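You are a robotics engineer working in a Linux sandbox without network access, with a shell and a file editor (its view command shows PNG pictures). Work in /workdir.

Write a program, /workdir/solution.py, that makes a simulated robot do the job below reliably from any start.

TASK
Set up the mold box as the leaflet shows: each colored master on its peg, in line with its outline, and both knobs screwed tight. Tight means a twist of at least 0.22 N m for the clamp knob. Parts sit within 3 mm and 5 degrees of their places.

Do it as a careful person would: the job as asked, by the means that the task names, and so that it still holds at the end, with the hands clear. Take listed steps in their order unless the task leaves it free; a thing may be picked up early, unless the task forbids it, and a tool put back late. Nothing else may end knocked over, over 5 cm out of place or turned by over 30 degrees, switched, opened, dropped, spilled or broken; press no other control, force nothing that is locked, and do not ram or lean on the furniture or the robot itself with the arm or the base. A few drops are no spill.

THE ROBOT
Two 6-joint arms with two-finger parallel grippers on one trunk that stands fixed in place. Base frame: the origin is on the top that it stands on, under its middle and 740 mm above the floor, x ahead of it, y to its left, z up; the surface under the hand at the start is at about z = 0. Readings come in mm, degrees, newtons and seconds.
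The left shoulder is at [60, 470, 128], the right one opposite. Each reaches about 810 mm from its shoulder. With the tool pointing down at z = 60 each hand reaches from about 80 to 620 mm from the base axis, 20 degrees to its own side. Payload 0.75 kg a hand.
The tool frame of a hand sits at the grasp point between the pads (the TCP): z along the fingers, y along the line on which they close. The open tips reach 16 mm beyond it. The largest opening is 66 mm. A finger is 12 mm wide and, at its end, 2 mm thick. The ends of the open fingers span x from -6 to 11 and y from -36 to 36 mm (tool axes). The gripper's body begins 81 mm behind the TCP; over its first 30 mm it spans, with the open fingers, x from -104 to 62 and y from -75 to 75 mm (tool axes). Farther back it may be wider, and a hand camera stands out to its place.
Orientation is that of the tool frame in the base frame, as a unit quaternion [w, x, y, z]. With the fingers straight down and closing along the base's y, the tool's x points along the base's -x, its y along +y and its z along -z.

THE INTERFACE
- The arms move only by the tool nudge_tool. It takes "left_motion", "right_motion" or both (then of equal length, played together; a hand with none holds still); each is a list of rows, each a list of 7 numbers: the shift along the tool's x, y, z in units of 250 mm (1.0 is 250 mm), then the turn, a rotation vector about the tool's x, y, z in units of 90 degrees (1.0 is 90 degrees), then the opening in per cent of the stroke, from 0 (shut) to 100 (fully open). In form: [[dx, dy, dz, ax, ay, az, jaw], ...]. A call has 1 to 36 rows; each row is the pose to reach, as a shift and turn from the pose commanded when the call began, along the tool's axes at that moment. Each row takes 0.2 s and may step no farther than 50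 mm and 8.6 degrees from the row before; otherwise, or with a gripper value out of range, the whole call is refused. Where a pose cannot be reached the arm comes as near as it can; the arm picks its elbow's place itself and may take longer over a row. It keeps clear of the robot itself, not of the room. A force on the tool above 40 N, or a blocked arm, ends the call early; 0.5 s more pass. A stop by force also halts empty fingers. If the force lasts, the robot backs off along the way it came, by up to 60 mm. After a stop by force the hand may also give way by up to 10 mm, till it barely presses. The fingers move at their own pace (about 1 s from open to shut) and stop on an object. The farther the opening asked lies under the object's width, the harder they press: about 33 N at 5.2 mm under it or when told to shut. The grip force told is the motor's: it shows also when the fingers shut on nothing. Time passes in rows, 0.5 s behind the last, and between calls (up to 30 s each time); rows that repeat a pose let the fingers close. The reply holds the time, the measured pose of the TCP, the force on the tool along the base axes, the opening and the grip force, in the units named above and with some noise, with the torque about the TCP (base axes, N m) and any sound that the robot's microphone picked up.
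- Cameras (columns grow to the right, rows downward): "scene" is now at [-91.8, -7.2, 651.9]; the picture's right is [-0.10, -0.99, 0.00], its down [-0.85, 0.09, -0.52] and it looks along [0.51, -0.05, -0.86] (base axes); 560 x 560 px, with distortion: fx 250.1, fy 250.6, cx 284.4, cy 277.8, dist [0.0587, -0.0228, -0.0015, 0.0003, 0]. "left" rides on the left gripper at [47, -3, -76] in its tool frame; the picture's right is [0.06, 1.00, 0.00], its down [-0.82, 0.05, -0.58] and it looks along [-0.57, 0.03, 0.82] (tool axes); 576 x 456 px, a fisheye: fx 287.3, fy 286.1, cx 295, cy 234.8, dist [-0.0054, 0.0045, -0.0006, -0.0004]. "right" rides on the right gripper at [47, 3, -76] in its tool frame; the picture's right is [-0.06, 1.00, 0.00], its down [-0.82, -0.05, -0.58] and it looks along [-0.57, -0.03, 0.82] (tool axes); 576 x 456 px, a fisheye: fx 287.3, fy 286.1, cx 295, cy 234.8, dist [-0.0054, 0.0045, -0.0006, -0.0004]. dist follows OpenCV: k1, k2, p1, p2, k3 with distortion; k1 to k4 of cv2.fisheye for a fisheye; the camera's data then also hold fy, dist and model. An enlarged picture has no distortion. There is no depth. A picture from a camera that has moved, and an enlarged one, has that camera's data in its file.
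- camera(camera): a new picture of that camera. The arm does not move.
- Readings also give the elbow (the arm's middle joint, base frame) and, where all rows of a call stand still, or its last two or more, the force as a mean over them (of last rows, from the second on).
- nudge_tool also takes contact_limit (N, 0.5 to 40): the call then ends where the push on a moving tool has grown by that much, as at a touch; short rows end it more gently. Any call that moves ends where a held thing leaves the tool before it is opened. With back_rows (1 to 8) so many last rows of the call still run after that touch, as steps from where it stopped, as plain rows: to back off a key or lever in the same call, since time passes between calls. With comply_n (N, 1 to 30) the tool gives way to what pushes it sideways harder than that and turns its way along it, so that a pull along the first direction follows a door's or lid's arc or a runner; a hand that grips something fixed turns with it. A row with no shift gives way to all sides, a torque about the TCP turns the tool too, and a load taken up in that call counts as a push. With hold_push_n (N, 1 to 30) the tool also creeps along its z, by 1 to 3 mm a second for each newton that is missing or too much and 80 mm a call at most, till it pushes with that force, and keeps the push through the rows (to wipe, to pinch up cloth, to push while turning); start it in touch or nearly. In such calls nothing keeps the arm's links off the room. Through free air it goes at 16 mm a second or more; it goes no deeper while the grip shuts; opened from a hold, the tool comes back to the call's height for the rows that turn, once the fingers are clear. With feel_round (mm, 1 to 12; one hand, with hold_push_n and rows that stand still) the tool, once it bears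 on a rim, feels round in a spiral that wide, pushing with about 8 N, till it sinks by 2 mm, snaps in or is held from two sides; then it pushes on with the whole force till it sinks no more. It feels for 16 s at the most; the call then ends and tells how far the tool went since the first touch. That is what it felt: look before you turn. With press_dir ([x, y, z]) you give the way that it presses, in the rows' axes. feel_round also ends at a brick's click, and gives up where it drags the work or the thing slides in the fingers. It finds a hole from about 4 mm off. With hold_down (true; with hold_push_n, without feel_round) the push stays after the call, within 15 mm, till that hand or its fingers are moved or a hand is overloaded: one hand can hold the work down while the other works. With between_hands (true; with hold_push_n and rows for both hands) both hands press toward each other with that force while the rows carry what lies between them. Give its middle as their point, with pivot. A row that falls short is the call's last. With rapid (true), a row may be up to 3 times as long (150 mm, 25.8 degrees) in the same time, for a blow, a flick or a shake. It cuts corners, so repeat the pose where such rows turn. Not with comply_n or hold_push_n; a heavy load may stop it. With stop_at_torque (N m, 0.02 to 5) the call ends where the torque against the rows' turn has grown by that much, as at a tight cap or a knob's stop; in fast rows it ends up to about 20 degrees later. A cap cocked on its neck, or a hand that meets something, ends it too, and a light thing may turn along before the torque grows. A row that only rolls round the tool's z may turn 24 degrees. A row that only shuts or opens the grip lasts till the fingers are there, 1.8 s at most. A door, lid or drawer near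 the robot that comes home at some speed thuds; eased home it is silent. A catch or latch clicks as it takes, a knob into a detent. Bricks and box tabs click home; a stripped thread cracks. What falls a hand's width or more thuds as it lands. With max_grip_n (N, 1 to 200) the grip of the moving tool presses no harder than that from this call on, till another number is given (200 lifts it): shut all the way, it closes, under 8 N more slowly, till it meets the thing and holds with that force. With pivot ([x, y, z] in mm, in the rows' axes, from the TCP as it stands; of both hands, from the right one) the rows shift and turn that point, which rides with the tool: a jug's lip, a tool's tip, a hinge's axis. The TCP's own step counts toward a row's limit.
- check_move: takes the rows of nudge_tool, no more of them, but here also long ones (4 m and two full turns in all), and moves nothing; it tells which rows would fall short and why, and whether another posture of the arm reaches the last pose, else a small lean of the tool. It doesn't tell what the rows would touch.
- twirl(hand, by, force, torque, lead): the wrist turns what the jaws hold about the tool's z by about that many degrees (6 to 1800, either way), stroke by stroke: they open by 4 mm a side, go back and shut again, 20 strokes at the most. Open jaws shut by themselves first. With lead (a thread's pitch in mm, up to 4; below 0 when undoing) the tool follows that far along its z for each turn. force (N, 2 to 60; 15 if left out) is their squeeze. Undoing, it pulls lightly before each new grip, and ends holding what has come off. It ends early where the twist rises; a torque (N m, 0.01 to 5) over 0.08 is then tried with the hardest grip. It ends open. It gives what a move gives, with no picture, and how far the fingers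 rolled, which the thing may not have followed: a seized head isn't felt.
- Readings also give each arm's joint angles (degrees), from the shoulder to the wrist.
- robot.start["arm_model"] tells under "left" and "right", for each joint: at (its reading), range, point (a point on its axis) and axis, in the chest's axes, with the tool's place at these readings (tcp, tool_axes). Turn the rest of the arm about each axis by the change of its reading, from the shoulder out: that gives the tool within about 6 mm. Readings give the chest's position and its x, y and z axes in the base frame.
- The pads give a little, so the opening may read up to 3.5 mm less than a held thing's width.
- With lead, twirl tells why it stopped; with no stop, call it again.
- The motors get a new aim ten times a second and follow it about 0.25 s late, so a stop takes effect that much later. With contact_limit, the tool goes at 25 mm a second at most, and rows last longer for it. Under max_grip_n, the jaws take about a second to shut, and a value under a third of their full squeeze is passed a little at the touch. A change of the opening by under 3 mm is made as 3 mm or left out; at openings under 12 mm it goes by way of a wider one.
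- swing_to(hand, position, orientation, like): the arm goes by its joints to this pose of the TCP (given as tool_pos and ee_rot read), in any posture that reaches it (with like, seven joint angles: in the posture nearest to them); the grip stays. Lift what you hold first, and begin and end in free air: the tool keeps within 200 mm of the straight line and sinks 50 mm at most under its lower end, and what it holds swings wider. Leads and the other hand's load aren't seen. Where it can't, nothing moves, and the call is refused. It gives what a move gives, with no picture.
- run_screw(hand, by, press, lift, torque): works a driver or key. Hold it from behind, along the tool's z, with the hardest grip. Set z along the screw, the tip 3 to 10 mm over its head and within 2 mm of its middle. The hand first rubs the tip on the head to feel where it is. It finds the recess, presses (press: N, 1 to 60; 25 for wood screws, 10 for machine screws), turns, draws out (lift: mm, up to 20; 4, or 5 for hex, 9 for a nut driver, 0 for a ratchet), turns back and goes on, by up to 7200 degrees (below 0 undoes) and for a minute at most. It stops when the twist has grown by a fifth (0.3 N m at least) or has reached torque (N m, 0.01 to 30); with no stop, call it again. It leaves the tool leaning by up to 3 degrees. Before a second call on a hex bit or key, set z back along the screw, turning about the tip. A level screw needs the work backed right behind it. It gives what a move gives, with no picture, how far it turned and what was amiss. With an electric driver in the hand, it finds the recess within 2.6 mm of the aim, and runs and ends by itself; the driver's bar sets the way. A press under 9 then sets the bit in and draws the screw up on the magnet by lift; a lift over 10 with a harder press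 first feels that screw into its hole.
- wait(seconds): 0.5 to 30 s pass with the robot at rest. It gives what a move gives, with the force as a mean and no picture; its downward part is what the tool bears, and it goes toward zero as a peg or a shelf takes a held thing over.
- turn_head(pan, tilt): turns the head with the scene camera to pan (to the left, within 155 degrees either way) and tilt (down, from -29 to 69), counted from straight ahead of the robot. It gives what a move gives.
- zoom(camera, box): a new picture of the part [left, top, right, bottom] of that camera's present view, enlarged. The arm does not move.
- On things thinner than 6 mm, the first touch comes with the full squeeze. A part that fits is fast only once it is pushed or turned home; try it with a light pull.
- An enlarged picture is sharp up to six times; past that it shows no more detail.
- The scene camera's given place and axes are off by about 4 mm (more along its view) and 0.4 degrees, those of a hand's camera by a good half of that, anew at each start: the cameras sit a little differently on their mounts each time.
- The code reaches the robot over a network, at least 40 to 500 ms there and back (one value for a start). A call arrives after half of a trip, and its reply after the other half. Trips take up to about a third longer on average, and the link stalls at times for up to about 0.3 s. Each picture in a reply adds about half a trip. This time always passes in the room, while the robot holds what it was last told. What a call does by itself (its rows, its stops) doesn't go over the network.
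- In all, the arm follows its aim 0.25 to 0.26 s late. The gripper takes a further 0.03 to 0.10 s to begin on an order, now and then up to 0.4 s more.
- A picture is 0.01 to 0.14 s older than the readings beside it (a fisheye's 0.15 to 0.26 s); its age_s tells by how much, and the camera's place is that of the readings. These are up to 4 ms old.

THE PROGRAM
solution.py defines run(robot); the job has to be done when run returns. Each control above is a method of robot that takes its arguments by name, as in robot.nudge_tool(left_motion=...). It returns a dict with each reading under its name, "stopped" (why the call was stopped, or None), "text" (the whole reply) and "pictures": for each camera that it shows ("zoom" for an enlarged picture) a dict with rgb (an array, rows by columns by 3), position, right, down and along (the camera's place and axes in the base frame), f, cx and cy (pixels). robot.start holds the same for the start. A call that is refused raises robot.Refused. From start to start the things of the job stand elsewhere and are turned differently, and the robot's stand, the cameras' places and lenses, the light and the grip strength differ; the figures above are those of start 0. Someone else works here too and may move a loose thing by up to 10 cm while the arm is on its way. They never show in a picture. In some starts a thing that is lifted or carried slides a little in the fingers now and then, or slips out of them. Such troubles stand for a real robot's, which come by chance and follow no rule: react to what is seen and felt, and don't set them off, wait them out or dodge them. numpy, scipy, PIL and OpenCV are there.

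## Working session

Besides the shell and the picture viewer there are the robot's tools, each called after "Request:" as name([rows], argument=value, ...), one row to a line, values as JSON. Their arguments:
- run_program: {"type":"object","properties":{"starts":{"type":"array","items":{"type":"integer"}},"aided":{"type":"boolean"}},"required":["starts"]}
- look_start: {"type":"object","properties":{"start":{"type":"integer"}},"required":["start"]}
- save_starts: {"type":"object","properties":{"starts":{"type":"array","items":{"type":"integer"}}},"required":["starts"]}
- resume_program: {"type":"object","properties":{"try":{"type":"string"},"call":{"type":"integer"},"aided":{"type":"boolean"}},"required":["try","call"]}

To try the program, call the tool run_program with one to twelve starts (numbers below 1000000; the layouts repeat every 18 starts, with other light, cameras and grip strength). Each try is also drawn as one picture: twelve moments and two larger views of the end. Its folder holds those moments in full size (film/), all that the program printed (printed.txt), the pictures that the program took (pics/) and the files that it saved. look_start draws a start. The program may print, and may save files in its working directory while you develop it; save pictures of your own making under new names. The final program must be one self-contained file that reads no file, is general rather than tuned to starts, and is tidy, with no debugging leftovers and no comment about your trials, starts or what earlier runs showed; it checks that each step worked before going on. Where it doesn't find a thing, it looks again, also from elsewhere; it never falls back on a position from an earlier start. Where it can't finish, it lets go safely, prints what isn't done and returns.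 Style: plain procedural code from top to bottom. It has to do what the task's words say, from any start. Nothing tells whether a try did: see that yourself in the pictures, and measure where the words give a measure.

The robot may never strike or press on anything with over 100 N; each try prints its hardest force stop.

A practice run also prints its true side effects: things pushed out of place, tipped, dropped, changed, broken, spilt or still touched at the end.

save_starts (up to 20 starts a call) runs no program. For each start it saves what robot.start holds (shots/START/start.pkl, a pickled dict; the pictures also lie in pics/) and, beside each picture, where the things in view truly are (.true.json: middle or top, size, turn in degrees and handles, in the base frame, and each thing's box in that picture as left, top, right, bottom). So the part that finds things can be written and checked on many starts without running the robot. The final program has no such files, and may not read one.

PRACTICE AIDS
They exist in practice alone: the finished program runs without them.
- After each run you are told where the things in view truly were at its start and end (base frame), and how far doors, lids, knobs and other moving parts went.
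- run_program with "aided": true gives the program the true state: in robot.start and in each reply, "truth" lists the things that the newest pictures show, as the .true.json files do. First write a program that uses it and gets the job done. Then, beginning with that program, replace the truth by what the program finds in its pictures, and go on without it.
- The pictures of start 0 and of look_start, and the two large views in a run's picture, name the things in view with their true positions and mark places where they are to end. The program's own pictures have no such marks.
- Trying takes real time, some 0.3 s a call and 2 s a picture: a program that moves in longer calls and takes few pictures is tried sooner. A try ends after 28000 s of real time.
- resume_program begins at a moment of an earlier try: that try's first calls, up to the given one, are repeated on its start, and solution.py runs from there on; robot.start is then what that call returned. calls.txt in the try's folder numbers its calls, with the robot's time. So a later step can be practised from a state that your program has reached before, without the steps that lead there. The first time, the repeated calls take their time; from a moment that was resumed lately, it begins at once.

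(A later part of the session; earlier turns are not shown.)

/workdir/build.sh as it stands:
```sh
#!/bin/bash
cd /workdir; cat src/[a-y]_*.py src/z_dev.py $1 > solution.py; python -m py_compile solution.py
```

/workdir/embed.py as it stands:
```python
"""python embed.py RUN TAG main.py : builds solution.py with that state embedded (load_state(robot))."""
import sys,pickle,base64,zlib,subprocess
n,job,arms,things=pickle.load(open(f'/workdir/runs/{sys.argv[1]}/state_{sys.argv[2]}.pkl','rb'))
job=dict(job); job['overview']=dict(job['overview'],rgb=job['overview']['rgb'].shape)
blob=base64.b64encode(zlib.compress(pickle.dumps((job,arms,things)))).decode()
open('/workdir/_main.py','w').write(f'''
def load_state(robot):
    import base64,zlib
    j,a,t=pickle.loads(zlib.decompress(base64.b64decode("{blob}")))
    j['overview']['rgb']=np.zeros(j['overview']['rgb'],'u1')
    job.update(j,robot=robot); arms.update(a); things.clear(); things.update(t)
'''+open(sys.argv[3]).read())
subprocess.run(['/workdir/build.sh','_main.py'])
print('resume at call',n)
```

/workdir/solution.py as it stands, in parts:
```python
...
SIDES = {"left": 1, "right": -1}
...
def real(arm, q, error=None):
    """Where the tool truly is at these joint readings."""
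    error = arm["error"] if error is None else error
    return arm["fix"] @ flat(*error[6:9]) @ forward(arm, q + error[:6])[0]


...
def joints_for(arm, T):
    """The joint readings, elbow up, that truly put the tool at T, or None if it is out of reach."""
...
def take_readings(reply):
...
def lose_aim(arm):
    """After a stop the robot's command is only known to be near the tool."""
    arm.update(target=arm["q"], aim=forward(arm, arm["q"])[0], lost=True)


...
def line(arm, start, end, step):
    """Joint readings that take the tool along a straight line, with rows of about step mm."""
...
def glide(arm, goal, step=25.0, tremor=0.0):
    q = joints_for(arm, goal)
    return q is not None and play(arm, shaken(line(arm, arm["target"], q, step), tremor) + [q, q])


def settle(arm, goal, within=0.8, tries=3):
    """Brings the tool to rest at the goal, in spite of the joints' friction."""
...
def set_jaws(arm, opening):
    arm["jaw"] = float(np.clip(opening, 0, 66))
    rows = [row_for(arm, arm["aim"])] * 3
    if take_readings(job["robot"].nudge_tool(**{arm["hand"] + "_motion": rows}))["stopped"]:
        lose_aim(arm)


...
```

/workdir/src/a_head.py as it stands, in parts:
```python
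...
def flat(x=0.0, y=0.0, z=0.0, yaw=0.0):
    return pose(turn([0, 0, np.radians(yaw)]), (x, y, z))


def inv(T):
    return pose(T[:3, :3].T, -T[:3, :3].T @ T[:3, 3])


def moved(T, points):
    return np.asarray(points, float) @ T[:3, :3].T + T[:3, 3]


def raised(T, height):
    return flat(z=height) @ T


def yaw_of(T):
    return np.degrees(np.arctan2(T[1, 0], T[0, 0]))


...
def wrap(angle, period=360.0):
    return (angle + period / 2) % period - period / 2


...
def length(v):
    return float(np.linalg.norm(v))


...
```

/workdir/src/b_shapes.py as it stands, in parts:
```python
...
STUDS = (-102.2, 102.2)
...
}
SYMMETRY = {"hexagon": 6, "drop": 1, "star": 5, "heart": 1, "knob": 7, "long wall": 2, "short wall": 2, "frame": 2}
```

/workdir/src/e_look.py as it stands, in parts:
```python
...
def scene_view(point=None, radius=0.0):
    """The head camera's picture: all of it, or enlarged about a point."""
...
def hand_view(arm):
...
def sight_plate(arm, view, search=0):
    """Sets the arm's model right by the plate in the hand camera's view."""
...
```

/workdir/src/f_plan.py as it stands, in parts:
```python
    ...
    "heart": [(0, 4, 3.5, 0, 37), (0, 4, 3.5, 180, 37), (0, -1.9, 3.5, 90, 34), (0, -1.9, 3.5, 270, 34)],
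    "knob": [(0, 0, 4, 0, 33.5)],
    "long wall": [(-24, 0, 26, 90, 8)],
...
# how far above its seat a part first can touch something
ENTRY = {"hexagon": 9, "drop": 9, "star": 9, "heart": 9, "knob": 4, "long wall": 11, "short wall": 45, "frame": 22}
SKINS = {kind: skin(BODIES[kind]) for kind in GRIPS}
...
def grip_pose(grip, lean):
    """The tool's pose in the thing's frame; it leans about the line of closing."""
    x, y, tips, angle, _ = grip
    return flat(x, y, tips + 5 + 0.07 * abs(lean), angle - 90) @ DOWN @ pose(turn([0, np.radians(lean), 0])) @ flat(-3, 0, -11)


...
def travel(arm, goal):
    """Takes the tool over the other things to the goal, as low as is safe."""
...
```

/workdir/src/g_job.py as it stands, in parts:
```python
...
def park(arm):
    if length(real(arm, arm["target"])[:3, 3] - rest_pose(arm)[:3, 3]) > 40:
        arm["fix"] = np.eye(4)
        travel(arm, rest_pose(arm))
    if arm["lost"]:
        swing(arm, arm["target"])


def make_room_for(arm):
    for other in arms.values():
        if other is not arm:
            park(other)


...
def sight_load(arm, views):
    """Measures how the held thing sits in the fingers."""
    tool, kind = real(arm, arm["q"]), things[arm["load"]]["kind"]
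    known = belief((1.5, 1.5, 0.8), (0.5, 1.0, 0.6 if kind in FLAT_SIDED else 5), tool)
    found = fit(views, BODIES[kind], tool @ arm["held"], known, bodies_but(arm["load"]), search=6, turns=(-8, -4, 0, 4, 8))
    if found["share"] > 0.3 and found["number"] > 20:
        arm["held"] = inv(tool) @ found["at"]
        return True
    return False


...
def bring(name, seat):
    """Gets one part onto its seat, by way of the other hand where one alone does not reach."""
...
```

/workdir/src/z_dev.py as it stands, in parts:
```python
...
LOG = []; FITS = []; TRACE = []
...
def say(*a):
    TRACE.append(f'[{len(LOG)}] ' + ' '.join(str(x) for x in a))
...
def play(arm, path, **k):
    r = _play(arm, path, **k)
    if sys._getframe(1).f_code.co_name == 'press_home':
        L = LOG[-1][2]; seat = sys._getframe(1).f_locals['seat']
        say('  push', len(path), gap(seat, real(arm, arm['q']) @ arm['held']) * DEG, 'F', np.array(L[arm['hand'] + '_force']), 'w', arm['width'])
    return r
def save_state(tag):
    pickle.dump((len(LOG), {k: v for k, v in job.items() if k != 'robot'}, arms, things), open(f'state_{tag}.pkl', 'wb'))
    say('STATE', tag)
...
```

```bash
cd /workdir; ls runs/012_start0 runs/012_start0/pics | tr '\n' ' '; cat runs/012_start0/trace.txt | sed 's/array//g; s/np\.//g; s/  */ /g' | cut -c1-150; cat m.py; tail -12 runs/012_start0/calls.txt
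```

```text
runs/012_start0: calls.txt film film.png log.pkl pics printed.txt solution.py state_down.pkl state_hover.pkl trace.txt  runs/012_start0/pics: 353_left.json 353_left.png 360_left.json 360_left.png 363_left.json 363_left.png 364_zoom.json 364_zoom.png 370_left.json 370_left.png 371_zoom.json 371_zoom.png 374_left.json 374_left.png 375_zoom.json 375_zoom.png 378_left.json 378_left.png 379_zoom.json 379_zoom.png [1] travel (True, 'left', ([418. , 242.3, 64.4]), ([-4.5, -0.1, -7. ])) 
[2] fit#0 sight_thing 0.77 27 [-1. 0.7 -2.3 0. 0. 1.5]
[3] settle (True, ([-0.1, 0.5, -0.4, -0.1, 0.1, 0.3]), ([-0.5, 3.2, -3.8, 0.4, 1.8, -1.9])) 
[6] pick ('knob 2', True, ('left', 0.2, 'lean', 0, 'toolyaw', -26, 18, ([239.8, 107.1, 75. , 64.5])), 32.2) 
[7] travel (True, 'left', ([242.3, 105.9, 118.2]), ([-2.5, -0.5, -6.9])) 
[8] fit#1 sight_plate 0.71 82 [-0.1 0.8 0.7 0. 0. -0. ]
[8] fit#2 sight_load 0.59 16 [ 1.2 0.3 -0.1 0.1 0.1 0.1]
[10] settle (True, ([ 0.1, -0. , 0.5, 0.1, -0.1, 0.1]), ([-0.5, 2.6, -2.3, 0.3, 1.6, -1.1])) 
[11] fit#3 sight_plate 0.86 89 [-0. 0.6 1.1 0. 0. -0. ]
[11] fit#4 sight_load 0.50 13 [ 2.5 0.1 -1. -0.1 -0.1 -2.2]
[12] STATE hover
[19] STATE down
[23] STOP twirl the twist at the wrist rose to the torque asked for clock: 1047.0 left_tool_pos: [233.4, 102.7, 82.1] left_ee_rot: [-0.007, 0.913, 0.4
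import sys, cv2, numpy as np
out=sys.argv[1]; cols=int(sys.argv[2]); sc=float(sys.argv[3]); fs=sys.argv[4:]
ims=[cv2.imread(f) for f in fs]
ims=[cv2.resize(i,None,fx=sc,fy=sc,interpolation=cv2.INTER_AREA if sc<1 else cv2.INTER_CUBIC) for i in ims]
H=max(i.shape[0] for i in ims); W=max(i.shape[1] for i in ims)
rows=(len(ims)+cols-1)//cols
M=np.zeros((rows*H,cols*W,3),np.uint8)
for k,(i,f) in enumerate(zip(ims,fs)):
    i=i.copy(); cv2.putText(i,f.split('/')[-1][:-4],(3,14),0,0.45,(0,0,255),1)
    M[k//cols*H:k//cols*H+i.shape[0],k%cols*W:k%cols*W+i.shape[1]]=i
cv2.imwrite(out,M)
316 921.9 s nudge_tool
317 923.5 s nudge_tool
318 925.1 s nudge_tool
319 926.7 s nudge_tool
320 926.9 s camera
321 927.0 s zoom
322 991.6 s twirl
323 991.7 s camera
324 991.9 s zoom
325 1047.0 s twirl
326 1047.2 s camera
327 1047.3 s zoom
```

```bash
cd /workdir; P=runs/012_start0/pics; python m.py pics/a.png 3 0.85 $P/363_left.png $P/370_left.png $P/374_left.png $P/364_zoom.png $P/371_zoom.png $P/379_zoom.png
```

```text
(no output)
```

View /workdir/pics/a.png

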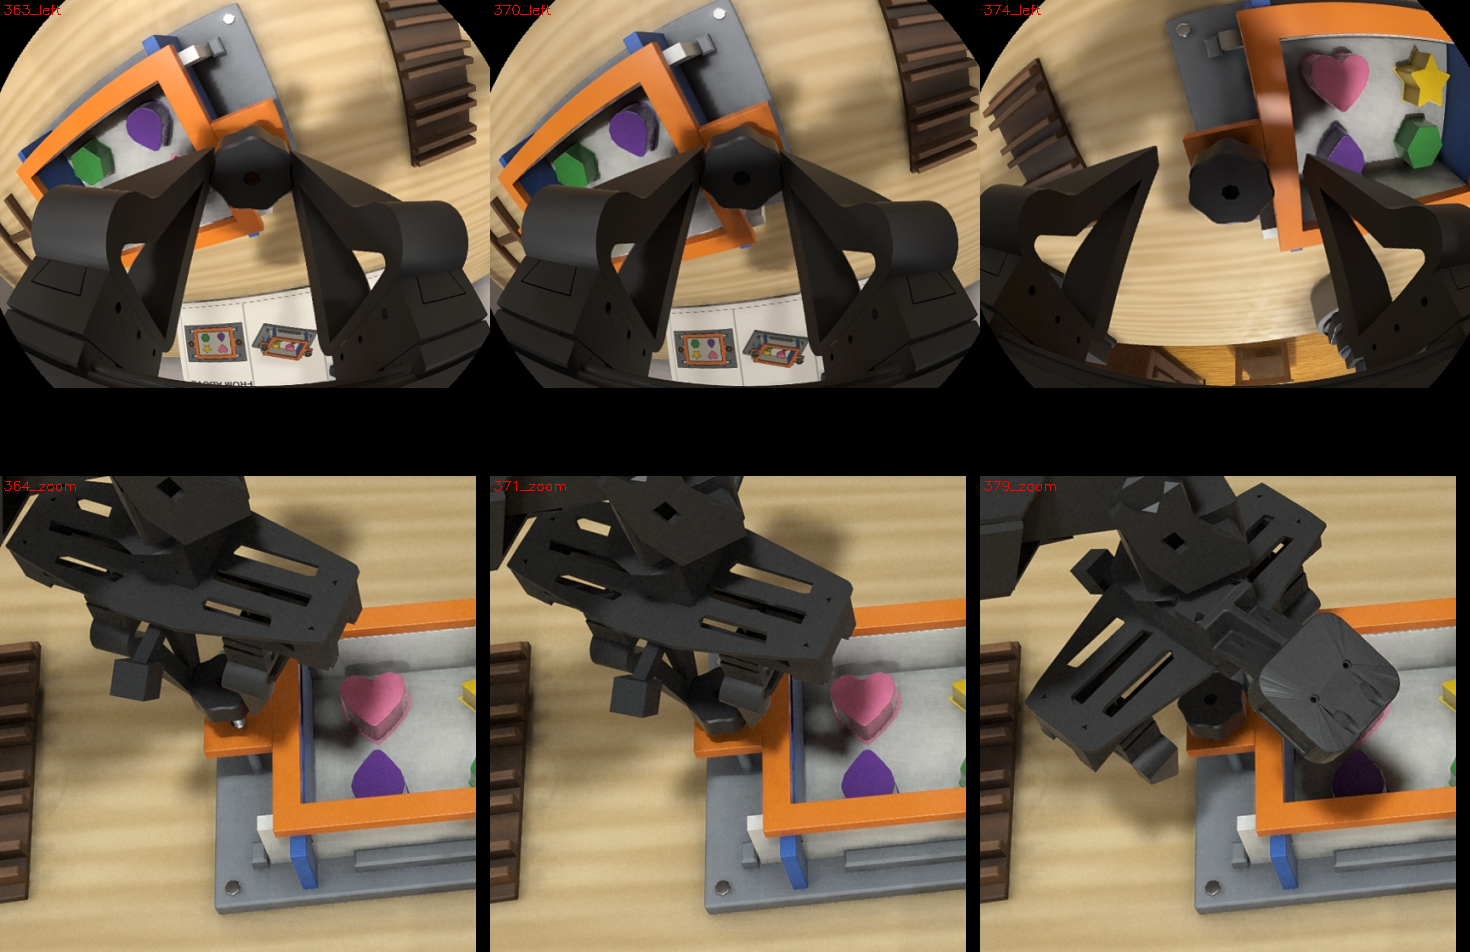

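```bash
cd /workdir; cat > main3.py <<'E'
def dev_main(robot):
    load_state(robot)
    arm=arms['left']; plate=things['plate']['at']
    c=max((moved(plate,(x,0,63)) for x in STUDS),key=lambda p:p[1])
    away=c-arm['points'][1]; heading=np.degrees(np.arctan2(away[1],away[0]))
    hold=grip_pose((0,0,7.5,90,33),0)@flat(1.5,0,0)
    def tool(d,z=0): return flat(*c[:2],c[2]+z,heading+d)@hold
    def info(tag):
        r=LOG[-1][2]; T=real(arm,arm['q'])@inv(hold)
        say(tag,T[:3,3]-c,'%.0f'%wrap(yaw_of(T)-heading),'F',np.array(r['left_force']),'Tz',r['left_wrist_torque'][2],'w',r['left_width'],r['stopped'])
    glide(arm,raised(real(arm,arm['q']),-2),2,1.2); info('ease')
    arm['load']=None
    set_jaws(arm,52); info('open')
    for stroke in range(10):
        play(arm,line(arm,arm['target'],joints_for(arm,tool(150)),20)); settle(arm,tool(150),1.0,2); info('back')
        set_jaws(arm,0); info('shut')
        for a in range(150,-150,-100):
            ok=play(arm,[joints_for(arm,tool(d,-4)) for d in np.linspace(a,a-100,14)[1:]],stop_at_torque=0.15); info(' turn')
            if not ok: break
        if not ok: break
        glide(arm,tool(-150),3); set_jaws(arm,52)
    print(LOG[-1][2]['text'][-400:])
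    save_state('snug')
    for k in range(8):
        r=take_readings(robot.nudge_tool(left_motion=[[0,0,0,0,0,d/90,0] for d in (1,2,3,3,3,3)],stop_at_torque=0.6)); info('tight')
        if abs(r['left_wrist_torque'][2])>0.5: break
    hand_view(arm); scene_view(c,40)
E
python embed.py 012_start0 down main3.py
```

```text
resume at call 19
```

Request:
resume_program(try="012_start0", call=321)

```text
start 0: the program ran to its end; ended at 1186 s after 90 calls; force stops 0; side effects: mb knob1 is still touched; picture: runs/013_start0/film.png
truly, at the start (base frame, mm): heart master middle [7.0, -194.0, 9.0], turned 49.0 degrees; star master middle [546.0, -288.0, 9.0], turned -133.0 degrees; drop master middle [51.0, -95.0, 9.0], turned 44.0 degrees; hexagon master middle [526.0, -353.0, 9.0], turned -165.0 degrees; long wall middle [240.0, 267.0, 29.0], turned -89.0 degrees; short wall middle [198.0, 266.0, 29.0], turned -89.0 degrees; long wall middle [324.0, 268.0, 29.0], turned -89.0 degrees; short wall middle [282.0, 267.0, 29.0], turned -89.0 degrees; clamp frame middle [239.0, -306.0, 18.0], turned -95.0 degrees; clamp knob middle [84.0, 304.0, 10.0], turned 170.0 degrees; clamp knob middle [410.0, 237.0, 10.0], turned -169.0 degrees; wall rack middle [261.0, 267.0, 9.0], turned -89.0 degrees; leaflet middle [573.0, 82.0, 133.0], turned -97.0 degrees; frame rest middle [239.0, -306.0, 7.0], turned -95.0 degrees
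truly, at the end (base frame, mm): heart master middle [258.0, 34.0, 27.0], turned -90.0 degrees; star master middle [259.0, -34.0, 27.0], turned -90.0 degrees; drop master middle [211.0, 34.0, 27.0], turned -91.0 degrees; hexagon master middle [210.0, -34.0, 27.0], turned -150.0 degrees; long wall middle [180.0, 0.0, 35.0], turned -90.0 degrees; short wall middle [235.0, 74.0, 35.0], turned 0.0 degrees; long wall middle [289.0, 0.0, 34.0], turned -90.0 degrees; short wall middle [235.0, -75.0, 35.0], turned 0.0 degrees; clamp frame middle [235.0, 1.0, 64.0], turned -90.0 degrees; clamp knob middle [84.0, 304.0, 10.0], turned 170.0 degrees; clamp knob middle [235.0, 102.0, 74.0], turned 18.0 degrees; wall rack middle [254.0, 269.0, 9.0], turned -88.0 degrees; frame rest middle [239.0, -306.0, 7.0], turned -95.0 degrees; leaflet middle [573.0, 82.0, 133.0], turned -97.0 degrees

right_joint angles: [14.7, -21.9, 0.0, 110.0, 1.5, 92.5, 14.0]
right_elbow: [5.0, -484.0, 429.1]
left joints allow a turn about the tool's z of: [130.0, -210.0]
chest position: [0.0, -0.2, 127.7]
chest axes: [[1.0, 0.0, 0.0], [0.0, 1.0, 0.0], [0.0, 0.0, 1.0]]
head pan, tilt: [-6.0, 58.8]
stopped in row 13 (left hand): the torque grew by the amount asked; the commanded pose is now the measured one
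```

```bash
cd /workdir; cat runs/013_start0/trace.txt | grep -v settle | sed 's/array//g; s/np\.//g; s/  */ /g' | cut -c1-110
```

```text
[1] ease [ 1.2 -1.1 2.8] 38 F [-0.8 1.3 -1.5] Tz -0.01 w 32.2 None
[2] open [ 1.2 -1.2 3.1] 38 F [-0.6 0.9 -2.2] Tz -0.03 w 52.2 None
[5] back [ 0.5 -1.4 0.9] 150 F [ 1.3 -3.2 0.9] Tz 0.02 w 52.2 None
[6] shut [ 0.1 -1.3 0.9] 150 F [-0.7 -0.1 0.2] Tz 0.06 w 32.6 None
[7] turn [-0.5 -0.4 0.5] 51 F [-1.6 2.4 0.9] Tz 0.12 w 32.6 None
[8] turn [ 0. -0.3 0.3] -49 F [-0.5 2.2 4. ] Tz 0.1 w 32.6 None
[9] turn [ 0.3 -1. -0. ] -149 F [ 1.6 -3.1 6.4] Tz 0.11 w 32.6 None
[15] back [-0.1 -0.3 -0.6] 150 F [ 1.5 -2.6 0. ] Tz 0.02 w 52.5 None
[16] shut [-0.2 0.5 -0.4] 150 F [ 0.4 -0.3 -0.7] Tz 0.0 w 32.6 None
[17] turn [ 0.8 -0.9 -0.9] 51 F [-1.3 0.1 0.2] Tz 0.11 w 32.6 None
[18] turn [-0.5 -1.6 -1.2] -49 F [-0.1 -1.9 1.8] Tz 0.14 w 32.6 None
[19] turn [-0.9 -0.2 -1.4] -149 F [ 0.6 -2.9 5.6] Tz 0.16 w 32.6 None
[26] back [-0.2 -0.1 -0.8] 150 F [ 1.8 -2.5 -0.4] Tz 0.02 w 51.4 None
[27] shut [-0.3 -0.5 -0.8] 150 F [-1. 1.3 -0.2] Tz 0.01 w 32.6 None
[28] turn [-0.2 -0.7 -1.2] 51 F [-2.3 3.4 -0.6] Tz 0.13 w 32.6 None
[29] turn [-0.1 -0.8 -1.5] -49 F [ 0.8 -2.2 5.7] Tz 0.12 w 32.6 None
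[30] turn [-0.3 -0.6 -1.9] -149 F [-0.2 -3.3 2.6] Tz 0.15 w 32.6 None
[36] back [-0.1 -0.2 0.4] 150 F [-0.6 1.1 -1.1] Tz 0.03 w 52.5 None
[37] shut [-0. 0.2 0.4] 150 F [-0.3 0.9 -0.3] Tz 0.05 w 32.6 None
[38] turn [ 0.9 -0.9 0.2] 50 F [-0.7 0.3 -0.5] Tz 0.15 w 32.6 None
[39] turn [-0.6 -1.6 -0.1] -49 F [ 0.2 -0.7 3.6] Tz 0.16 w 32.6 None
[40] turn [-1. -0.1 -0.4] -150 F [-1.4 0. 7.6] Tz 0.15 w 32.6 None
[47] back [0.4 0.8 0.7] 150 F [-1.4 1. -0.3] Tz 0.02 w 52.5 None
[48] shut [-0.2 0.2 0.6] 150 F [ 0.8 -0.9 -0.3] Tz -0.06 w 32.6 None
[49] turn [ 0.7 -0.9 0.3] 51 F [-2.9 3.9 1. ] Tz 0.13 w 32.6 None
[50] turn [-0.6 -1.6 0.1] -49 F [-1. 1.1 3.4] Tz 0.12 w 32.6 None
[51] turn [-1. -0.2 -0.4] -150 F [ 0.8 -2.2 7.1] Tz 0.14 w 32.6 None
[57] back [ 0.3 -0.8 0.3] 150 F [ 1.9 -3.5 0.1] Tz 0.03 w 51.4 None
[58] shut [-0.1 -0. -0.1] 150 F [-0.8 -0.8 -1. ] Tz 0.0 w 32.6 None
[59] turn [ 0.6 -0.9 -0.1] 50 F [-0.7 -0.2 -0.1] Tz 0.1 w 32.6 None
[60] turn [-0.4 -1.3 -0.3] -49 F [-0.4 -1.3 1.8] Tz 0.15 w 32.6 None
[61] turn [-0.6 -0.4 -0.6] -150 F [0.1 0.1 1.8] Tz 0.14 w 32.6 None
[67] back [0.4 0.8 0.1] 150 F [-1. 1.8 0.5] Tz 0.02 w 51.4 None
[68] shut [-0.1 1.3 0.1] 150 F [-1.1 -0.2 1. ] Tz 0.05 w 32.6 None
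[69] turn [ 1.8 -1.2 -0.2] 51 F [-2.4 3.8 1.5] Tz 0.14 w 32.6 None
[70] turn [-0.8 -2.7 -0.4] -49 F [-0.6 0.2 3.1] Tz 0.14 w 32.6 None
[71] turn [-1.7 0.4 -0.6] -149 F [ 0.5 -1. 6. ] Tz 0.12 w 32.6 None
[77] back [-0.4 0.8 -0.2] 150 F [0. 0.7 0. ] Tz -0.01 w 51.4 None
[78] shut [ 0. 2.1 -0.1] 150 F [0. 1.1 0.8] Tz -0.03 w 32.6 None
[79] turn [ 2.3 -1.4 -0.7] 51 F [-0.6 3.6 -1. ] Tz 0.16 w 32.6 None
[80] STOP nudge_tool stopped in row 13 (left hand): the torque grew by the amount asked; the commanded pose is
[80] turn [-0.9 -3.3 -0.8] -42 F [-0.1 1.3 -0.2] Tz -0.06 w 32.6 stopped in row 13 (left hand): the torque gre
[80] STATE snug
[81] tight [-1. -3.3 -0.8] -44 F [-2.1 2.5 -0.2] Tz 0.19 w 32.6 None
[82] tight [-1.1 -3.2 -0.8] -46 F [-2.6 2.4 -0.6] Tz 0.2 w 32.6 None
[83] tight [-1.2 -3.2 -0.8] -49 F [-0.8 -1. -0.6] Tz 0.22 w 32.6 None
[84] tight [-1.5 -2.9 -1.1] -52 F [-1.6 1.3 0.5] Tz 0.2 w 32.6 None
[85] tight [-1.5 -2.8 -1.1] -55 F [ 0.4 -2.1 5.7] Tz 0.22 w 32.6 None
[86] tight [-1.7 -2.7 -1.1] -58 F [-0.6 -0.7 2.8] Tz 0.2 w 32.6 None
[87] tight [-1.8 -2.7 -1.1] -61 F [-0.9 0. 3.2] Tz 0.21 w 32.6 None
[88] tight [-1.9 -2.8 -1.2] -64 F [-1.6 -0.3 2.6] Tz 0.23 w 32.6 None
```

```bash
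cd /workdir; cat > main3.py <<'E'
def dev_main(robot):
    load_state(robot)
    arm=arms['left']; plate=things['plate']['at']
    far=min((moved(plate,(x,0,63)) for x in STUDS),key=lambda p:p[1])
    for k in range(26):
        r=take_readings(robot.nudge_tool(left_motion=[[0,0,0,0,0,d/90,0] for d in (1,2,3,4,4,4,4)]))
        print(r['left_joint angles'][6],r['left_wrist_torque'][2],r['left_width'],r['stopped'] or '',[l for l in r['text'].split('\n') if 'sound' in l or 'hear' in l] or '',end=' | ')
        if k%10==0: scene_view(plate[:3,3]+(0,0,50),130)
    hand_view(arm); scene_view(plate[:3,3]+(0,0,50),130)
E
python embed.py 013_start0 snug main3.py; tail -3 runs/013_start0/calls.txt
```

```text
resume at call 80
409 1185.2 s nudge_tool
410 1185.3 s camera
411 1185.5 s zoom
```

Request:
resume_program(try="013_start0", call=409)

```text
start 0: the program ran to its end; ended at 1239 s after 31 calls; force stops 0; side effects: mb knob1 is still touched; picture: runs/014_start0/film.png
truly, at the start (base frame, mm): heart master middle [7.0, -194.0, 9.0], turned 49.0 degrees; star master middle [546.0, -288.0, 9.0], turned -133.0 degrees; drop master middle [51.0, -95.0, 9.0], turned 44.0 degrees; hexagon master middle [526.0, -353.0, 9.0], turned -165.0 degrees; long wall middle [240.0, 267.0, 29.0], turned -89.0 degrees; short wall middle [198.0, 266.0, 29.0], turned -89.0 degrees; long wall middle [324.0, 268.0, 29.0], turned -89.0 degrees; short wall middle [282.0, 267.0, 29.0], turned -89.0 degrees; clamp frame middle [239.0, -306.0, 18.0], turned -95.0 degrees; clamp knob middle [84.0, 304.0, 10.0], turned 170.0 degrees; clamp knob middle [410.0, 237.0, 10.0], turned -169.0 degrees; wall rack middle [261.0, 267.0, 9.0], turned -89.0 degrees; leaflet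 middle [573.0, 82.0, 133.0], turned -97.0 degrees; frame rest middle [239.0, -306.0, 7.0], turned -95.0 degrees
truly, at the end (base frame, mm): heart master middle [258.0, 34.0, 27.0], turned -90.0 degrees; star master middle [259.0, -34.0, 27.0], turned -90.0 degrees; drop master middle [211.0, 34.0, 27.0], turned -91.0 degrees; hexagon master middle [210.0, -34.0, 27.0], turned -150.0 degrees; long wall middle [180.0, -1.0, 35.0], turned -90.0 degrees; short wall middle [235.0, 74.0, 35.0], turned 0.0 degrees; long wall middle [289.0, 0.0, 34.0], turned -90.0 degrees; short wall middle [235.0, -75.0, 35.0], turned 0.0 degrees; clamp frame middle [235.0, 1.0, 66.0], turned -90.0 degrees; clamp knob middle [84.0, 304.0, 10.0], turned 170.0 degrees; clamp knob middle [235.0, 102.0, 74.0], turned -84.0 degrees; wall rack middle [254.0, 269.0, 9.0], turned -88.0 degrees; frame rest middle [239.0, -306.0, 7.0], turned -95.0 degrees; leaflet middle [573.0, 82.0, 133.0], turned -97.0 degrees
-67.1 0.2 32.6   | -71.1 0.18 32.6   | -75.2 0.19 32.6   | -79.2 0.25 32.6   | -83.2 0.21 32.6   | -87.1 0.26 32.6   | -91.3 0.21 32.6   | -94.8 0.29 32.6   | -99.7 0.23 32.6   | -103.3 0.29 32.6   | -107.3 0.2 32.6   | -111.3 0.22 32.6   | -115.1 0.27 32.6   | -119.1 0.26 32.6   | -123.0 0.27 32.6   | -127.0 0.27 32.6   | -131.0 0.26 32.6   | -134.7 0.23 32.6   | -139.0 0.27 32.6   | -143.2 0.24 32.2   | -147.0 0.23 32.2   | -151.8 0.14 32.2   | -155.2 0.22 32.2   | -159.5 0.17 32.2   | -162.9 0.18 32.2   | -167.2 0.38 32.2   |
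```

```bash
cd /workdir; P=runs/014_start0/pics; ls $P | grep png | tr '\n' ' '; python m.py pics/a.png 3 0.8 $(ls $P/*zoom.png | sed -n '1p;$p') $(ls $P/*left.png | tail -1)
```

```text
468_zoom.png 479_zoom.png 491_zoom.png 497_left.png 498_zoom.png 
```

View /workdir/pics/a.png

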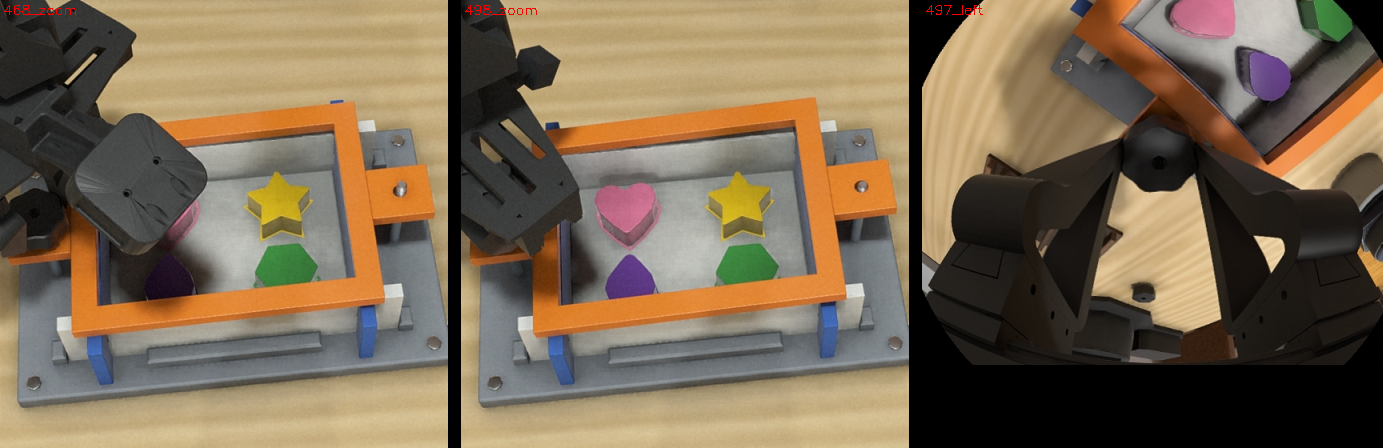

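```bash
cd /workdir; python - <<'E'
import re
p='src/f_plan.py'; s=open(p).read()
s=s.replace('"knob": [(0, 0, 4, 0, 33.5)],','"knob": [(-0.4, 0, 4, 13, 33.5), (-0.4, 0, 4, 193, 33.5)],').replace('"knob": 4, "long','"knob": 7, "long')
open(p,'w').write(s)
p='src/g_job.py'; s=open(p).read()
s=s.replace('if found["share"] > 0.3 and found["number"] > 20:\n        arm["held"]','if found["share"] > 0.3 and found["number"] > 11:\n        arm["held"]')
open(p,'w').write(s)
E
cat > src/h_knobs.py <<'E'


# ---------------------------------------------------------------- the knobs

STROKE = 6 * 360 / SYMMETRY["knob"]
KNOB_HOLD = grip_pose((0, 0, 7.5, 90, 33.5), 0) @ flat(1.5)


def round_stud(arm, stud, angle, height=0.0):
    """The tool's pose for turning the knob on this stud; the angle counts from the middle of the wrist's range."""
    away = stud[:2, 3] - arm["points"][1, :2]
    return flat(*stud[:3, 3] + (0, 0, height), np.degrees(np.arctan2(away[1], away[0])) + angle) @ KNOB_HOLD


def wrist_angle(arm):
    return np.degrees(arm["q"][5] + arm["error"][5]) * SIDES[arm["hand"]]


def roll(arm, stud, start, end, step, height=0.0, **options):
    """Turns the tool about the stud; False if it was stopped."""
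    angles = np.linspace(start, end, 2 + int(abs(end - start) / step))
    path = [joints_for(arm, round_stud(arm, stud, angle, height)) for angle in angles]
    return all(q is not None for q in path) and play(arm, path + path[-1:], **options)


def reach_knob(name):
    """Sets the open fingers of the nearer hand round the knob on its stud; gives that arm, or None."""
    stud = things[name]["stud"]
    arm = min(arms.values(), key=lambda arm: length(stud[:3, 3] - arm["points"][1]))
    make_room_for(arm)
    arm["jaw"] = 52.0
    if not travel(arm, round_stud(arm, stud, 0, 45)):
        return None
    sight_plate(arm, hand_view(arm))
    if roll(arm, stud, 0, STROKE / 2, 8, 45) and settle(arm, round_stud(arm, stud, STROKE / 2, 28), 1.5):
        return arm if glide(arm, round_stud(arm, stud, STROKE / 2), 3, 1.15) else None
    return None
E
cat > main3.py <<'E'
def dev_main(robot):
    load_state(robot)
    plate=things['plate']['at']
    names=sorted(('knob 1','knob 2'),key=lambda n:things[n]['at'][1,3])
    studs=sorted((plate@flat(x,0,63) for x in STUDS),key=lambda T:T[1,3])
    def info(arm,stud,tag):
        r=LOG[-1][2]; T=real(arm,arm['q'])@inv(KNOB_HOLD); h=arm['hand']
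        say(tag,T[:3,3]-stud[:3,3],'%.0f'%wrist_angle(arm),'Fz',r[h+'_force'][2],'Tz',r[h+'_wrist_torque'][2],'w',r[h+'_width'],'STOP' if r['stopped'] else '')
    def strokes(arm,stud,n,torque,pull=False):
        for k in range(n):
            settle(arm,round_stud(arm,stud,STROKE/2),1.2,2)
            set_jaws(arm,0)
            ok=roll(arm,stud,STROKE/2,-STROKE/2,7.9,-4,stop_at_torque=torque); info(arm,stud,'turn')
            if not ok: return False
            if pull and k<2:
                glide(arm,round_stud(arm,stud,-STROKE/2,12),3); info(arm,stud,'pull')
            glide(arm,round_stud(arm,stud,-STROKE/2),4); set_jaws(arm,52)
            roll(arm,stud,-STROKE/2,STROKE/2,7.9)
        return True
    def leave(arm,stud):
        a=wrist_angle(arm); glide(arm,round_stud(arm,stud,a),4); set_jaws(arm,52); glide(arm,round_stud(arm,stud,a,45),5,1.1)
    for name,stud,n in zip(names,studs,(5,10)):
        things[name]['stud']=stud
        print(name,bring(name,raised(stud,6.6)))
        arm=reach_knob(name)
        strokes(arm,stud,n,0.2,True); leave(arm,stud)
    scene_view(plate[:3,3]+(0,0,50),130)
    save_state('both')
    for name,stud in zip(names,studs):
        arm=reach_knob(name)
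        strokes(arm,stud,4,0.2)
        save_state('snug'+name[-1])
        for k in range(12):
            r=take_readings(robot.nudge_tool(**{arm['hand']+'_motion':[[0,0,0,0,0,d/90,0] for d in (1,2,3,3,3,3)]})); info(arm,stud,'tight')
            if abs(r[arm['hand']+'_wrist_torque'][2])>0.6: break
        lose_aim(arm); leave(arm,stud)
    for arm in arms.values(): park(arm)
    scene_view(plate[:3,3]+(0,0,50),130)
E
python embed.py 011_start0 end main3.py
```

```text
resume at call 302
```

Request:
resume_program(try="011_start0", call=302)

```text
start 0: the program ran to its end; ended at 1927 s after 377 calls; force stops 0; side effects: mb knob0 on the floor; picture: runs/015_start0/film.png
truly, at the start (base frame, mm): heart master middle [7.0, -194.0, 9.0], turned 49.0 degrees; star master middle [546.0, -288.0, 9.0], turned -133.0 degrees; drop master middle [51.0, -95.0, 9.0], turned 44.0 degrees; hexagon master middle [526.0, -353.0, 9.0], turned -165.0 degrees; long wall middle [240.0, 267.0, 29.0], turned -89.0 degrees; short wall middle [198.0, 266.0, 29.0], turned -89.0 degrees; long wall middle [324.0, 268.0, 29.0], turned -89.0 degrees; short wall middle [282.0, 267.0, 29.0], turned -89.0 degrees; clamp frame middle [239.0, -306.0, 18.0], turned -95.0 degrees; clamp knob middle [84.0, 304.0, 10.0], turned 170.0 degrees; clamp knob middle [410.0, 237.0, 10.0], turned -169.0 degrees; wall rack middle [261.0, 267.0, 9.0], turned -89.0 degrees; leaflet middle [573.0, 82.0, 133.0], turned -97.0 degrees; frame rest middle [239.0, -306.0, 7.0], turned -95.0 degrees
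truly, at the end (base frame, mm): heart master middle [258.0, 34.0, 27.0], turned -90.0 degrees; star master middle [259.0, -34.0, 27.0], turned -90.0 degrees; drop master middle [211.0, 34.0, 27.0], turned -91.0 degrees; hexagon master middle [210.0, -34.0, 27.0], turned -150.0 degrees; long wall middle [181.0, 0.0, 35.0], turned -90.0 degrees; short wall middle [235.0, 74.0, 35.0], turned 0.0 degrees; long wall middle [290.0, 0.0, 35.0], turned -90.0 degrees; short wall middle [236.0, -75.0, 35.0], turned 0.0 degrees; clamp frame middle [235.0, 0.0, 63.0], turned -90.0 degrees; clamp knob middle [235.0, -102.0, 74.0], turned 112.0 degrees; frame rest middle [239.0, -306.0, 7.0], turned -95.0 degrees; wall rack middle [254.0, 269.0, 9.0], turned -88.0 degrees; leaflet middle [573.0, 82.0, 133.0], turned -97.0 degrees
knob 2 False
knob 1 False
```

```bash
cd /workdir; cat runs/015_start0/trace.txt | grep -v "settle\|travel (True" | sed 's/array//g; s/np\.//g; s/  */ /g' | cut -c1-110
```

```text
[2] fit#0 sight_thing 0.68 21 [-0.7 -0.1 -1.9 0.1 0.1 2.1]
[6] pick ('knob 2', True, ('left', 2.6, 'lean', 14, 'toolyaw', -64, 18, ([240.5, -97.3, 71.6, 13. ])), 32.6) 
[8] fit#1 sight_plate 0.82 84 [ 0.2 0.2 -0.1 -0.3 -0. 0.3]
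[8] fit#2 sight_load 0.49 20 [ 2.3 -3.2 1.6 0.6 0.1 -0.3]
[13] fit#3 sight_plate 0.75 86 [ 0.5 0.6 0.1 -0.1 0.1 0.2]
[13] fit#4 sight_load 0.43 18 [ 1. 0.2 0.2 0.4 0.1 -0.7]
[18] push 13 [-0.2 -0.7 6.4 -0.7 -0.4 -0.1] F [ 0.7 -1.9 1.7] w 32.6
[19] push 7 [-0.6 -2.1 6.5 -1.1 -0.1 0.1] F [-0.4 2. 2.5] w 32.6
[20] push 36 [ 2. -0.7 6.3 -0.7 -0.3 -0.1] F [ 3.4 -11.6 5. ] w 32.6
[21] push 33 [ 1.9 -1.6 5.8 -0.8 -0.3 -0.2] F [ 2.4 -3.9 0.5] w 32.6
[21] press_home ('5.8', ([ 1.9, -1.6, 5.8, -0.8, -0.3, -0.2])) 
[23] fit#5 sight_plate 0.72 76 [ 0.2 -0.1 0.3 -0.1 0.1 0.2]
[23] fit#6 sight_load 0.49 21 [-0.2 -0. -0.2 -0. 0.2 0.1]
[27] fit#7 sight_plate 0.80 94 [ 0.1 0.1 -0.3 -0.2 0.1 0.2]
[27] fit#8 sight_load 0.51 20 [-0. -0.1 -0.1 -0. -0.1 -0.4]
[32] push 12 [ 0.7 -1.4 6.3 -0.3 -0.1 0.1] F [ 1.5 -1.2 0.1] w 32.6
[33] push 8 [ 1.6 -2.8 5.5 -1.4 -0.5 0.2] F [ 1.7 -5.9 4. ] w 32.6
[34] push 35 [ 2.3 -1.3 6. -0.8 -0.2 0.4] F [-0.2 -1.2 0.6] w 32.6
[35] push 33 [ 2.5 -1.8 5.3 -0.7 -0.5 0. ] F [-0.2 1.9 -0.7] w 32.6
[35] press_home ('5.3', ([ 2.5, -1.8, 5.3, -0.7, -0.5, 0. ])) 
[37] fit#9 sight_plate 0.73 79 [ 0.1 -0.2 0.1 -0.2 0.1 0.2]
[37] fit#10 sight_load 0.53 23 [-0.1 0.1 0. 0.2 0.4 0.5]
[42] fit#11 sight_plate 0.75 82 [ 0.1 -0.2 -0.1 -0.2 0.1 0.2]
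[42] fit#12 sight_load 0.55 24 [-0.1 -0. -0. 0. 0.2 0.3]
[47] push 13 [ 1.3 -2.1 6.3 -0.6 -0.3 -0.2] F [-0.8 1.2 0.7] w 32.6
[48] push 7 [ 3.2 -3.3 -0.5 -1.1 -0.6 -0.1] F [ 1. -2.9 -0.3] w 32.6
[48] press_home ('-0.5', ([ 3.2, -3.3, -0.5, -1.1, -0.6, -0.1])) 
[50] put ('', True) (2.7s)
[51] fit#13 sight_plate 0.77 88 [ 0.3 -0.2 -0.1 -0.2 0. 0.2]
[51] fit#14 sits_right 0.25 12 [-1.3 -0.6 -0.7 -0.1 0.4 -4.3]
[51] sits_right ('knob 2', False, ([ 3.2, -3.3, -0.5, -1.1, -0.6, -0.1])) 
[54] identify ('0.67', 12, ([ 283.9, -109.5, 0.1, 18.4])) 
[55] identify ('0.47', 9, ([32.7, 31.9, 0. , 38. ])) 
[56] identify ('0.56', 5, ([ 234.1, -101.2, -0.2, 2.5])) 
[57] identify ('0.64', 9, ([ 38.5, -16.3, -0. , 2.5])) 
[58] identify ('0.00', 0, None) 
[58] find_part ('knob 2', False) 
[58] look_again ('knob 2', False) 
[60] identify ('0.80', 12, ([ 283.6, -109.9, 0.2, 15.5])) 
[61] identify ('0.35', 7, ([32.6, 31. , 0.1, 28.2])) 
[62] identify ('0.45', 5, ([ 233.8, -101. , -0.1, 2.2])) 
[63] identify ('0.54', 7, ([ 38.5, -16.3, -0. , 3.4])) 
[64] identify ('0.00', 0, None) 
[64] find_part ('knob 2', False) 
[64] look_again ('knob 2', False) 
[66] identify ('0.79', 11, ([ 283.9, -109.7, 0.1, 15.8])) 
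[67] identify ('0.53', 10, ([37.4, 26. , 0. , 27.8])) 
[68] identify ('0.50', 4, ([ 229.8, -101.6, 0.1, 16. ])) 
[69] identify ('0.00', 0, None) 
[70] identify ('0.57', 8, ([ 38.7, -16.2, -0. , 5.6])) 
[70] find_part ('knob 2', False) 
[70] look_again ('knob 2', False) 
[70] bring ('knob 2', False) (7.1s)
[72] fit#49 sight_plate 0.64 45 [-0.2 1.1 0. -0. -0. 0. ]
[81] turn [ 0.3 0.2 -0.9] -154 Fz 3.2 Tz 0.12 w 32.6 
[82] pull [ 0.1 0.3 -0.7] -154 Fz -24.6 Tz 0.13 w 32.6 
[92] turn [-0. 0.9 0.1] -154 Fz 6.3 Tz 0.1 w 32.6 
[93] pull [-0.2 0.9 0.3] -154 Fz -25.2 Tz 0.08 w 32.6 
[103] turn [ 0.2 -0. -0.1] -154 Fz 3.5 Tz 0.1 w 32.6 
[112] STOP nudge_tool stopped in row 6 (right hand): the torque grew by the amount asked; the commanded pose i
[112] turn [ 0.2 -0.7 0.7] 124 Fz -0.2 Tz -0.14 w 32.2 STOP
[120] fit#50 sight_thing 0.70 26 [ 0.4 -1.1 -2.6 -0. -0.1 1.6]
[124] pick ('knob 1', True, ('left', 0.3, 'lean', 0, 'toolyaw', -38, 18, ([ 239.8, 107.1, 71.6, -141.2])), 32.
[126] fit#51 sight_plate 0.83 122 [-0.6 0.7 -0.4 0. -0. -0.2]
[126] fit#52 sight_load 0.71 20 [ 2.6 0.1 -0.9 -0. -0.1 -0.7]
[131] fit#53 sight_plate 0.84 123 [-0.8 1.8 -0.6 0.1 -0. -0.1]
[131] fit#54 sight_load 0.86 24 [ 0.4 -0.8 -0.9 -0. -0. 1.2]
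[135] fit#55 sight_plate 0.86 115 [-0.2 0.2 -0.2 -0. -0. -0.2]
[135] fit#56 sight_load 0.96 25 [ 0.2 -0.4 -0.4 0. 0.1 0.1]
[136] push 12 [ 0.1 -0.1 1.1 -0.1 -0. 0.2] F [ 0.9 -2. -0.4] w 32.2
[136] press_home ('1.1', ([ 0.1, -0.1, 1.1, -0.1, -0. , 0.2])) 
[138] put ('', True) 
[139] fit#57 sight_plate 0.92 119 [-0.2 0.2 -0.5 -0. -0. -0.2]
[139] fit#58 sits_right 0.22 8 [-2.4 1.2 0.1 -0.3 -0.7 0.1]
[139] sits_right ('knob 1', False, ([ 0.1, -0.1, 1.1, -0.1, -0. , 0.2])) 
[142] identify ('0.00', 0, None) 
[143] identify ('0.33', 7, ([32. , 31.5, 0. , 23.2])) 
[144] identify ('0.67', 8, ([268.9, 127.9, 0. , 28.5])) 
[145] identify ('0.00', 0, None) 
[146] identify ('0.50', 5, ([247.5, 114.7, -0. , 43.4])) 
[146] find_part ('knob 1', False) 
[146] look_again ('knob 1', False) 
[148] identify ('0.00', 0, None) 
[149] identify ('0.45', 9, ([37.1, 26. , -0. , 29.4])) 
[150] identify ('0.62', 5, ([245.9, 114.6, -0. , 2.6])) 
[151] identify ('0.59', 10, ([268.9, 127.9, 0.1, 27.7])) 
[152] identify ('0.00', 0, None) 
[152] find_part ('knob 1', False) 
[152] look_again ('knob 1', False) 
[154] identify ('0.00', 0, None) 
[155] identify ('0.47', 9, ([37.2, 26. , 0. , 28.6])) 
[156] identify ('0.67', 8, ([268.9, 127.9, 0. , 28.5])) 
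[157] identify ('0.56', 5, ([247.5, 114.6, -0. , 42.2])) 
[158] identify ('0.50', 7, ([ 38.7, -16.1, 0. , 4.9])) 
[158] find_part ('knob 1', False) 
[158] look_again ('knob 1', False) 
[158] bring ('knob 1', False) (5.0s)
[160] fit#88 sight_plate 0.65 53 [-0.3 -0.3 -0.1 -0. -0. -0.1]
[169] turn [ -1.3 -12.9 1.7] -153 Fz 1.6 Tz 0.02 w 26.3 
[170] pull [ -1.2 -12.7 4.1] -154 Fz -19.4 Tz -0.1 w 26.3 
[181] turn [-1.4 1.4 -0.7] -153 Fz 7.3 Tz 0.2 w 5.5 
[182] pull [-1.4 1.6 -0.6] -153 Fz -23.4 Tz 0.12 w 5.5 
[192] turn [-4.7 3.7 0.6] -153 Fz 9.6 Tz 0.28 w 5.5 
[202] turn [-3.8 3.1 0.3] -153 Fz 7.3 Tz 0.24 w 5.5 
[212] turn [-2.4 1.9 -0.1] -154 Fz 6.0 Tz 0.16 w 5.5 
[222] turn [-3.5 2.7 -0. ] -153 Fz 4.3 Tz 0.22 w 5.5 
[233] turn [-2.8 2.2 -0.1] -153 Fz 11.1 Tz 0.24 w 5.5 
[243] turn [-2.8 2.6 -0.4] -153 Fz 7.0 Tz 0.24 w 5.5 
[253] turn [-1.4 1.2 0.1] -154 Fz 6.8 Tz 0.26 w 5.5 
[263] turn [-1.7 1.3 -0.5] -153 Fz 5.9 Tz 0.24 w 5.5 
[272] STATE both
[275] fit#89 sight_plate 0.82 124 [-0.7 0.3 0.2 0.2 -0. 0.3]
[285] turn [ 0.3 -0.5 -1.2] -154 Fz 2.8 Tz 0.11 w 32.2 
[295] turn [ 0.5 1.2 -0.8] -154 Fz 4.4 Tz 0.08 w 32.6 
[306] turn [ 0.2 -0.2 -1. ] -154 Fz 2.9 Tz 0.07 w 32.9 
[317] turn [0.6 1.2 0.2] -154 Fz 7.6 Tz 0.19 w 32.2 
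[322] STATE snug2
[323] tight [2.6 1.2 0.8] 152 Fz 0.5 Tz 0.16 w 32.6 
[324] tight [2.7 1.1 0.8] 148 Fz 0.6 Tz 0.16 w 32.6 
[325] tight [2.8 0.9 0.8] 145 Fz -0.7 Tz 0.14 w 32.6 
[326] tight [2.8 0.7 0.8] 143 Fz 0.0 Tz 0.16 w 32.6 
[327] tight [3. 0.5 0.8] 140 Fz -0.2 Tz 0.16 w 32.6 
[328] tight [2.9 0.5 0.8] 136 Fz 0.3 Tz 0.15 w 32.6 
[329] tight [3.1 0.3 0.8] 133 Fz 0.6 Tz 0.16 w 32.6 
[330] tight [3.1 0.1 0.8] 130 Fz 0.4 Tz 0.15 w 32.6 
[331] tight [3.3 0.1 0.6] 127 Fz -0.8 Tz 0.14 w 32.6 
[332] tight [ 3.3 -0.1 0.6] 125 Fz -0.2 Tz 0.13 w 32.6 
[333] tight [ 3.4 -0.1 0.6] 121 Fz 1.6 Tz 0.13 w 32.6 
[334] tight [ 3.4 -0.3 0.5] 118 Fz 0.9 Tz 0.16 w 32.6 
[342] fit#90 sight_plate 0.73 57 [-0.1 -0.2 -0.8 -0. -0.1 -0.1]
[351] turn [-1.8 1.6 -0.3] -153 Fz 9.0 Tz 0.18 w 5.5 
[359] STOP nudge_tool stopped in row 9 (left hand): the torque grew by the amount asked; the commanded pose is
[359] turn [ 0.7 -0.2 -0.1] 102 Fz 0.0 Tz -0.22 w 5.5 STOP
[359] STATE snug1
[360] tight [ 0.7 -0.1 -0.1] 100 Fz 0.5 Tz 0.22 w 5.5 
[361] tight [ 1. -0.1 -0.1] 98 Fz 0.2 Tz 0.29 w 5.5 
[362] tight [ 1.1 -0. -0.1] 95 Fz 0.3 Tz 0.25 w 5.5 
[363] tight [ 1.1 0.4 -0.2] 91 Fz 0.4 Tz 0.2 w 5.5 
[364] tight [ 1.2 0.3 -0.2] 89 Fz 2.8 Tz 0.22 w 5.5 
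[365] tight [ 1.4 0.3 -0.2] 85 Fz 0.5 Tz 0.18 w 5.5 
[366] tight [ 1.6 0.3 -0.2] 82 Fz 0.9 Tz 0.22 w 5.5 
[367] tight [ 1.6 0.1 -0.3] 79 Fz -0.2 Tz 0.23 w 5.5 
[368] tight [ 1.7 0. -0.3] 77 Fz -0.4 Tz 0.22 w 5.5 
[369] tight [ 1.9 0. -0.3] 74 Fz 0.0 Tz 0.32 w 5.5 
[370] tight [ 2.1 0. -0.3] 70 Fz 0.9 Tz 0.22 w 5.5 
[371] tight [ 2.3 -0.2 -0.3] 68 Fz -1.0 Tz 0.25 w 5.5 
```

```bash
cd /workdir; P=runs/015_start0/pics; L=($(ls $P/*_left.png)); echo ${L[@]} | sed 's#runs/015_start0/pics/##g'; python - <<'E'
import cv2,glob,numpy as np
fs=sorted(glob.glob('/workdir/runs/015_start0/pics/*_left.png'),key=lambda f:int(f.split('/')[-1].split('_')[0]))
ims=[]
for f in fs:
    i=cv2.imread(f)[60:330,160:440].copy(); cv2.putText(i,f.split('/')[-1][:-4],(3,14),0,.45,(0,0,255),1); ims.append(i)
cols=5; H,W=ims[0].shape[:2]; M=np.zeros(((len(ims)+cols-1)//cols*H,cols*W,3),'u1')
for k,i in enumerate(ims): M[k//cols*H:k//cols*H+H,k%cols*W:k%cols*W+W]=i
cv2.imwrite('/workdir/pics/a.png',M)
E
```

```text
354_left.png 360_left.png 365_left.png 376_left.png 381_left.png 391_left.png 397_left.png 406_left.png 477_left.png 483_left.png 488_left.png 493_left.png 497_left.png 518_left.png 706_left.png
```

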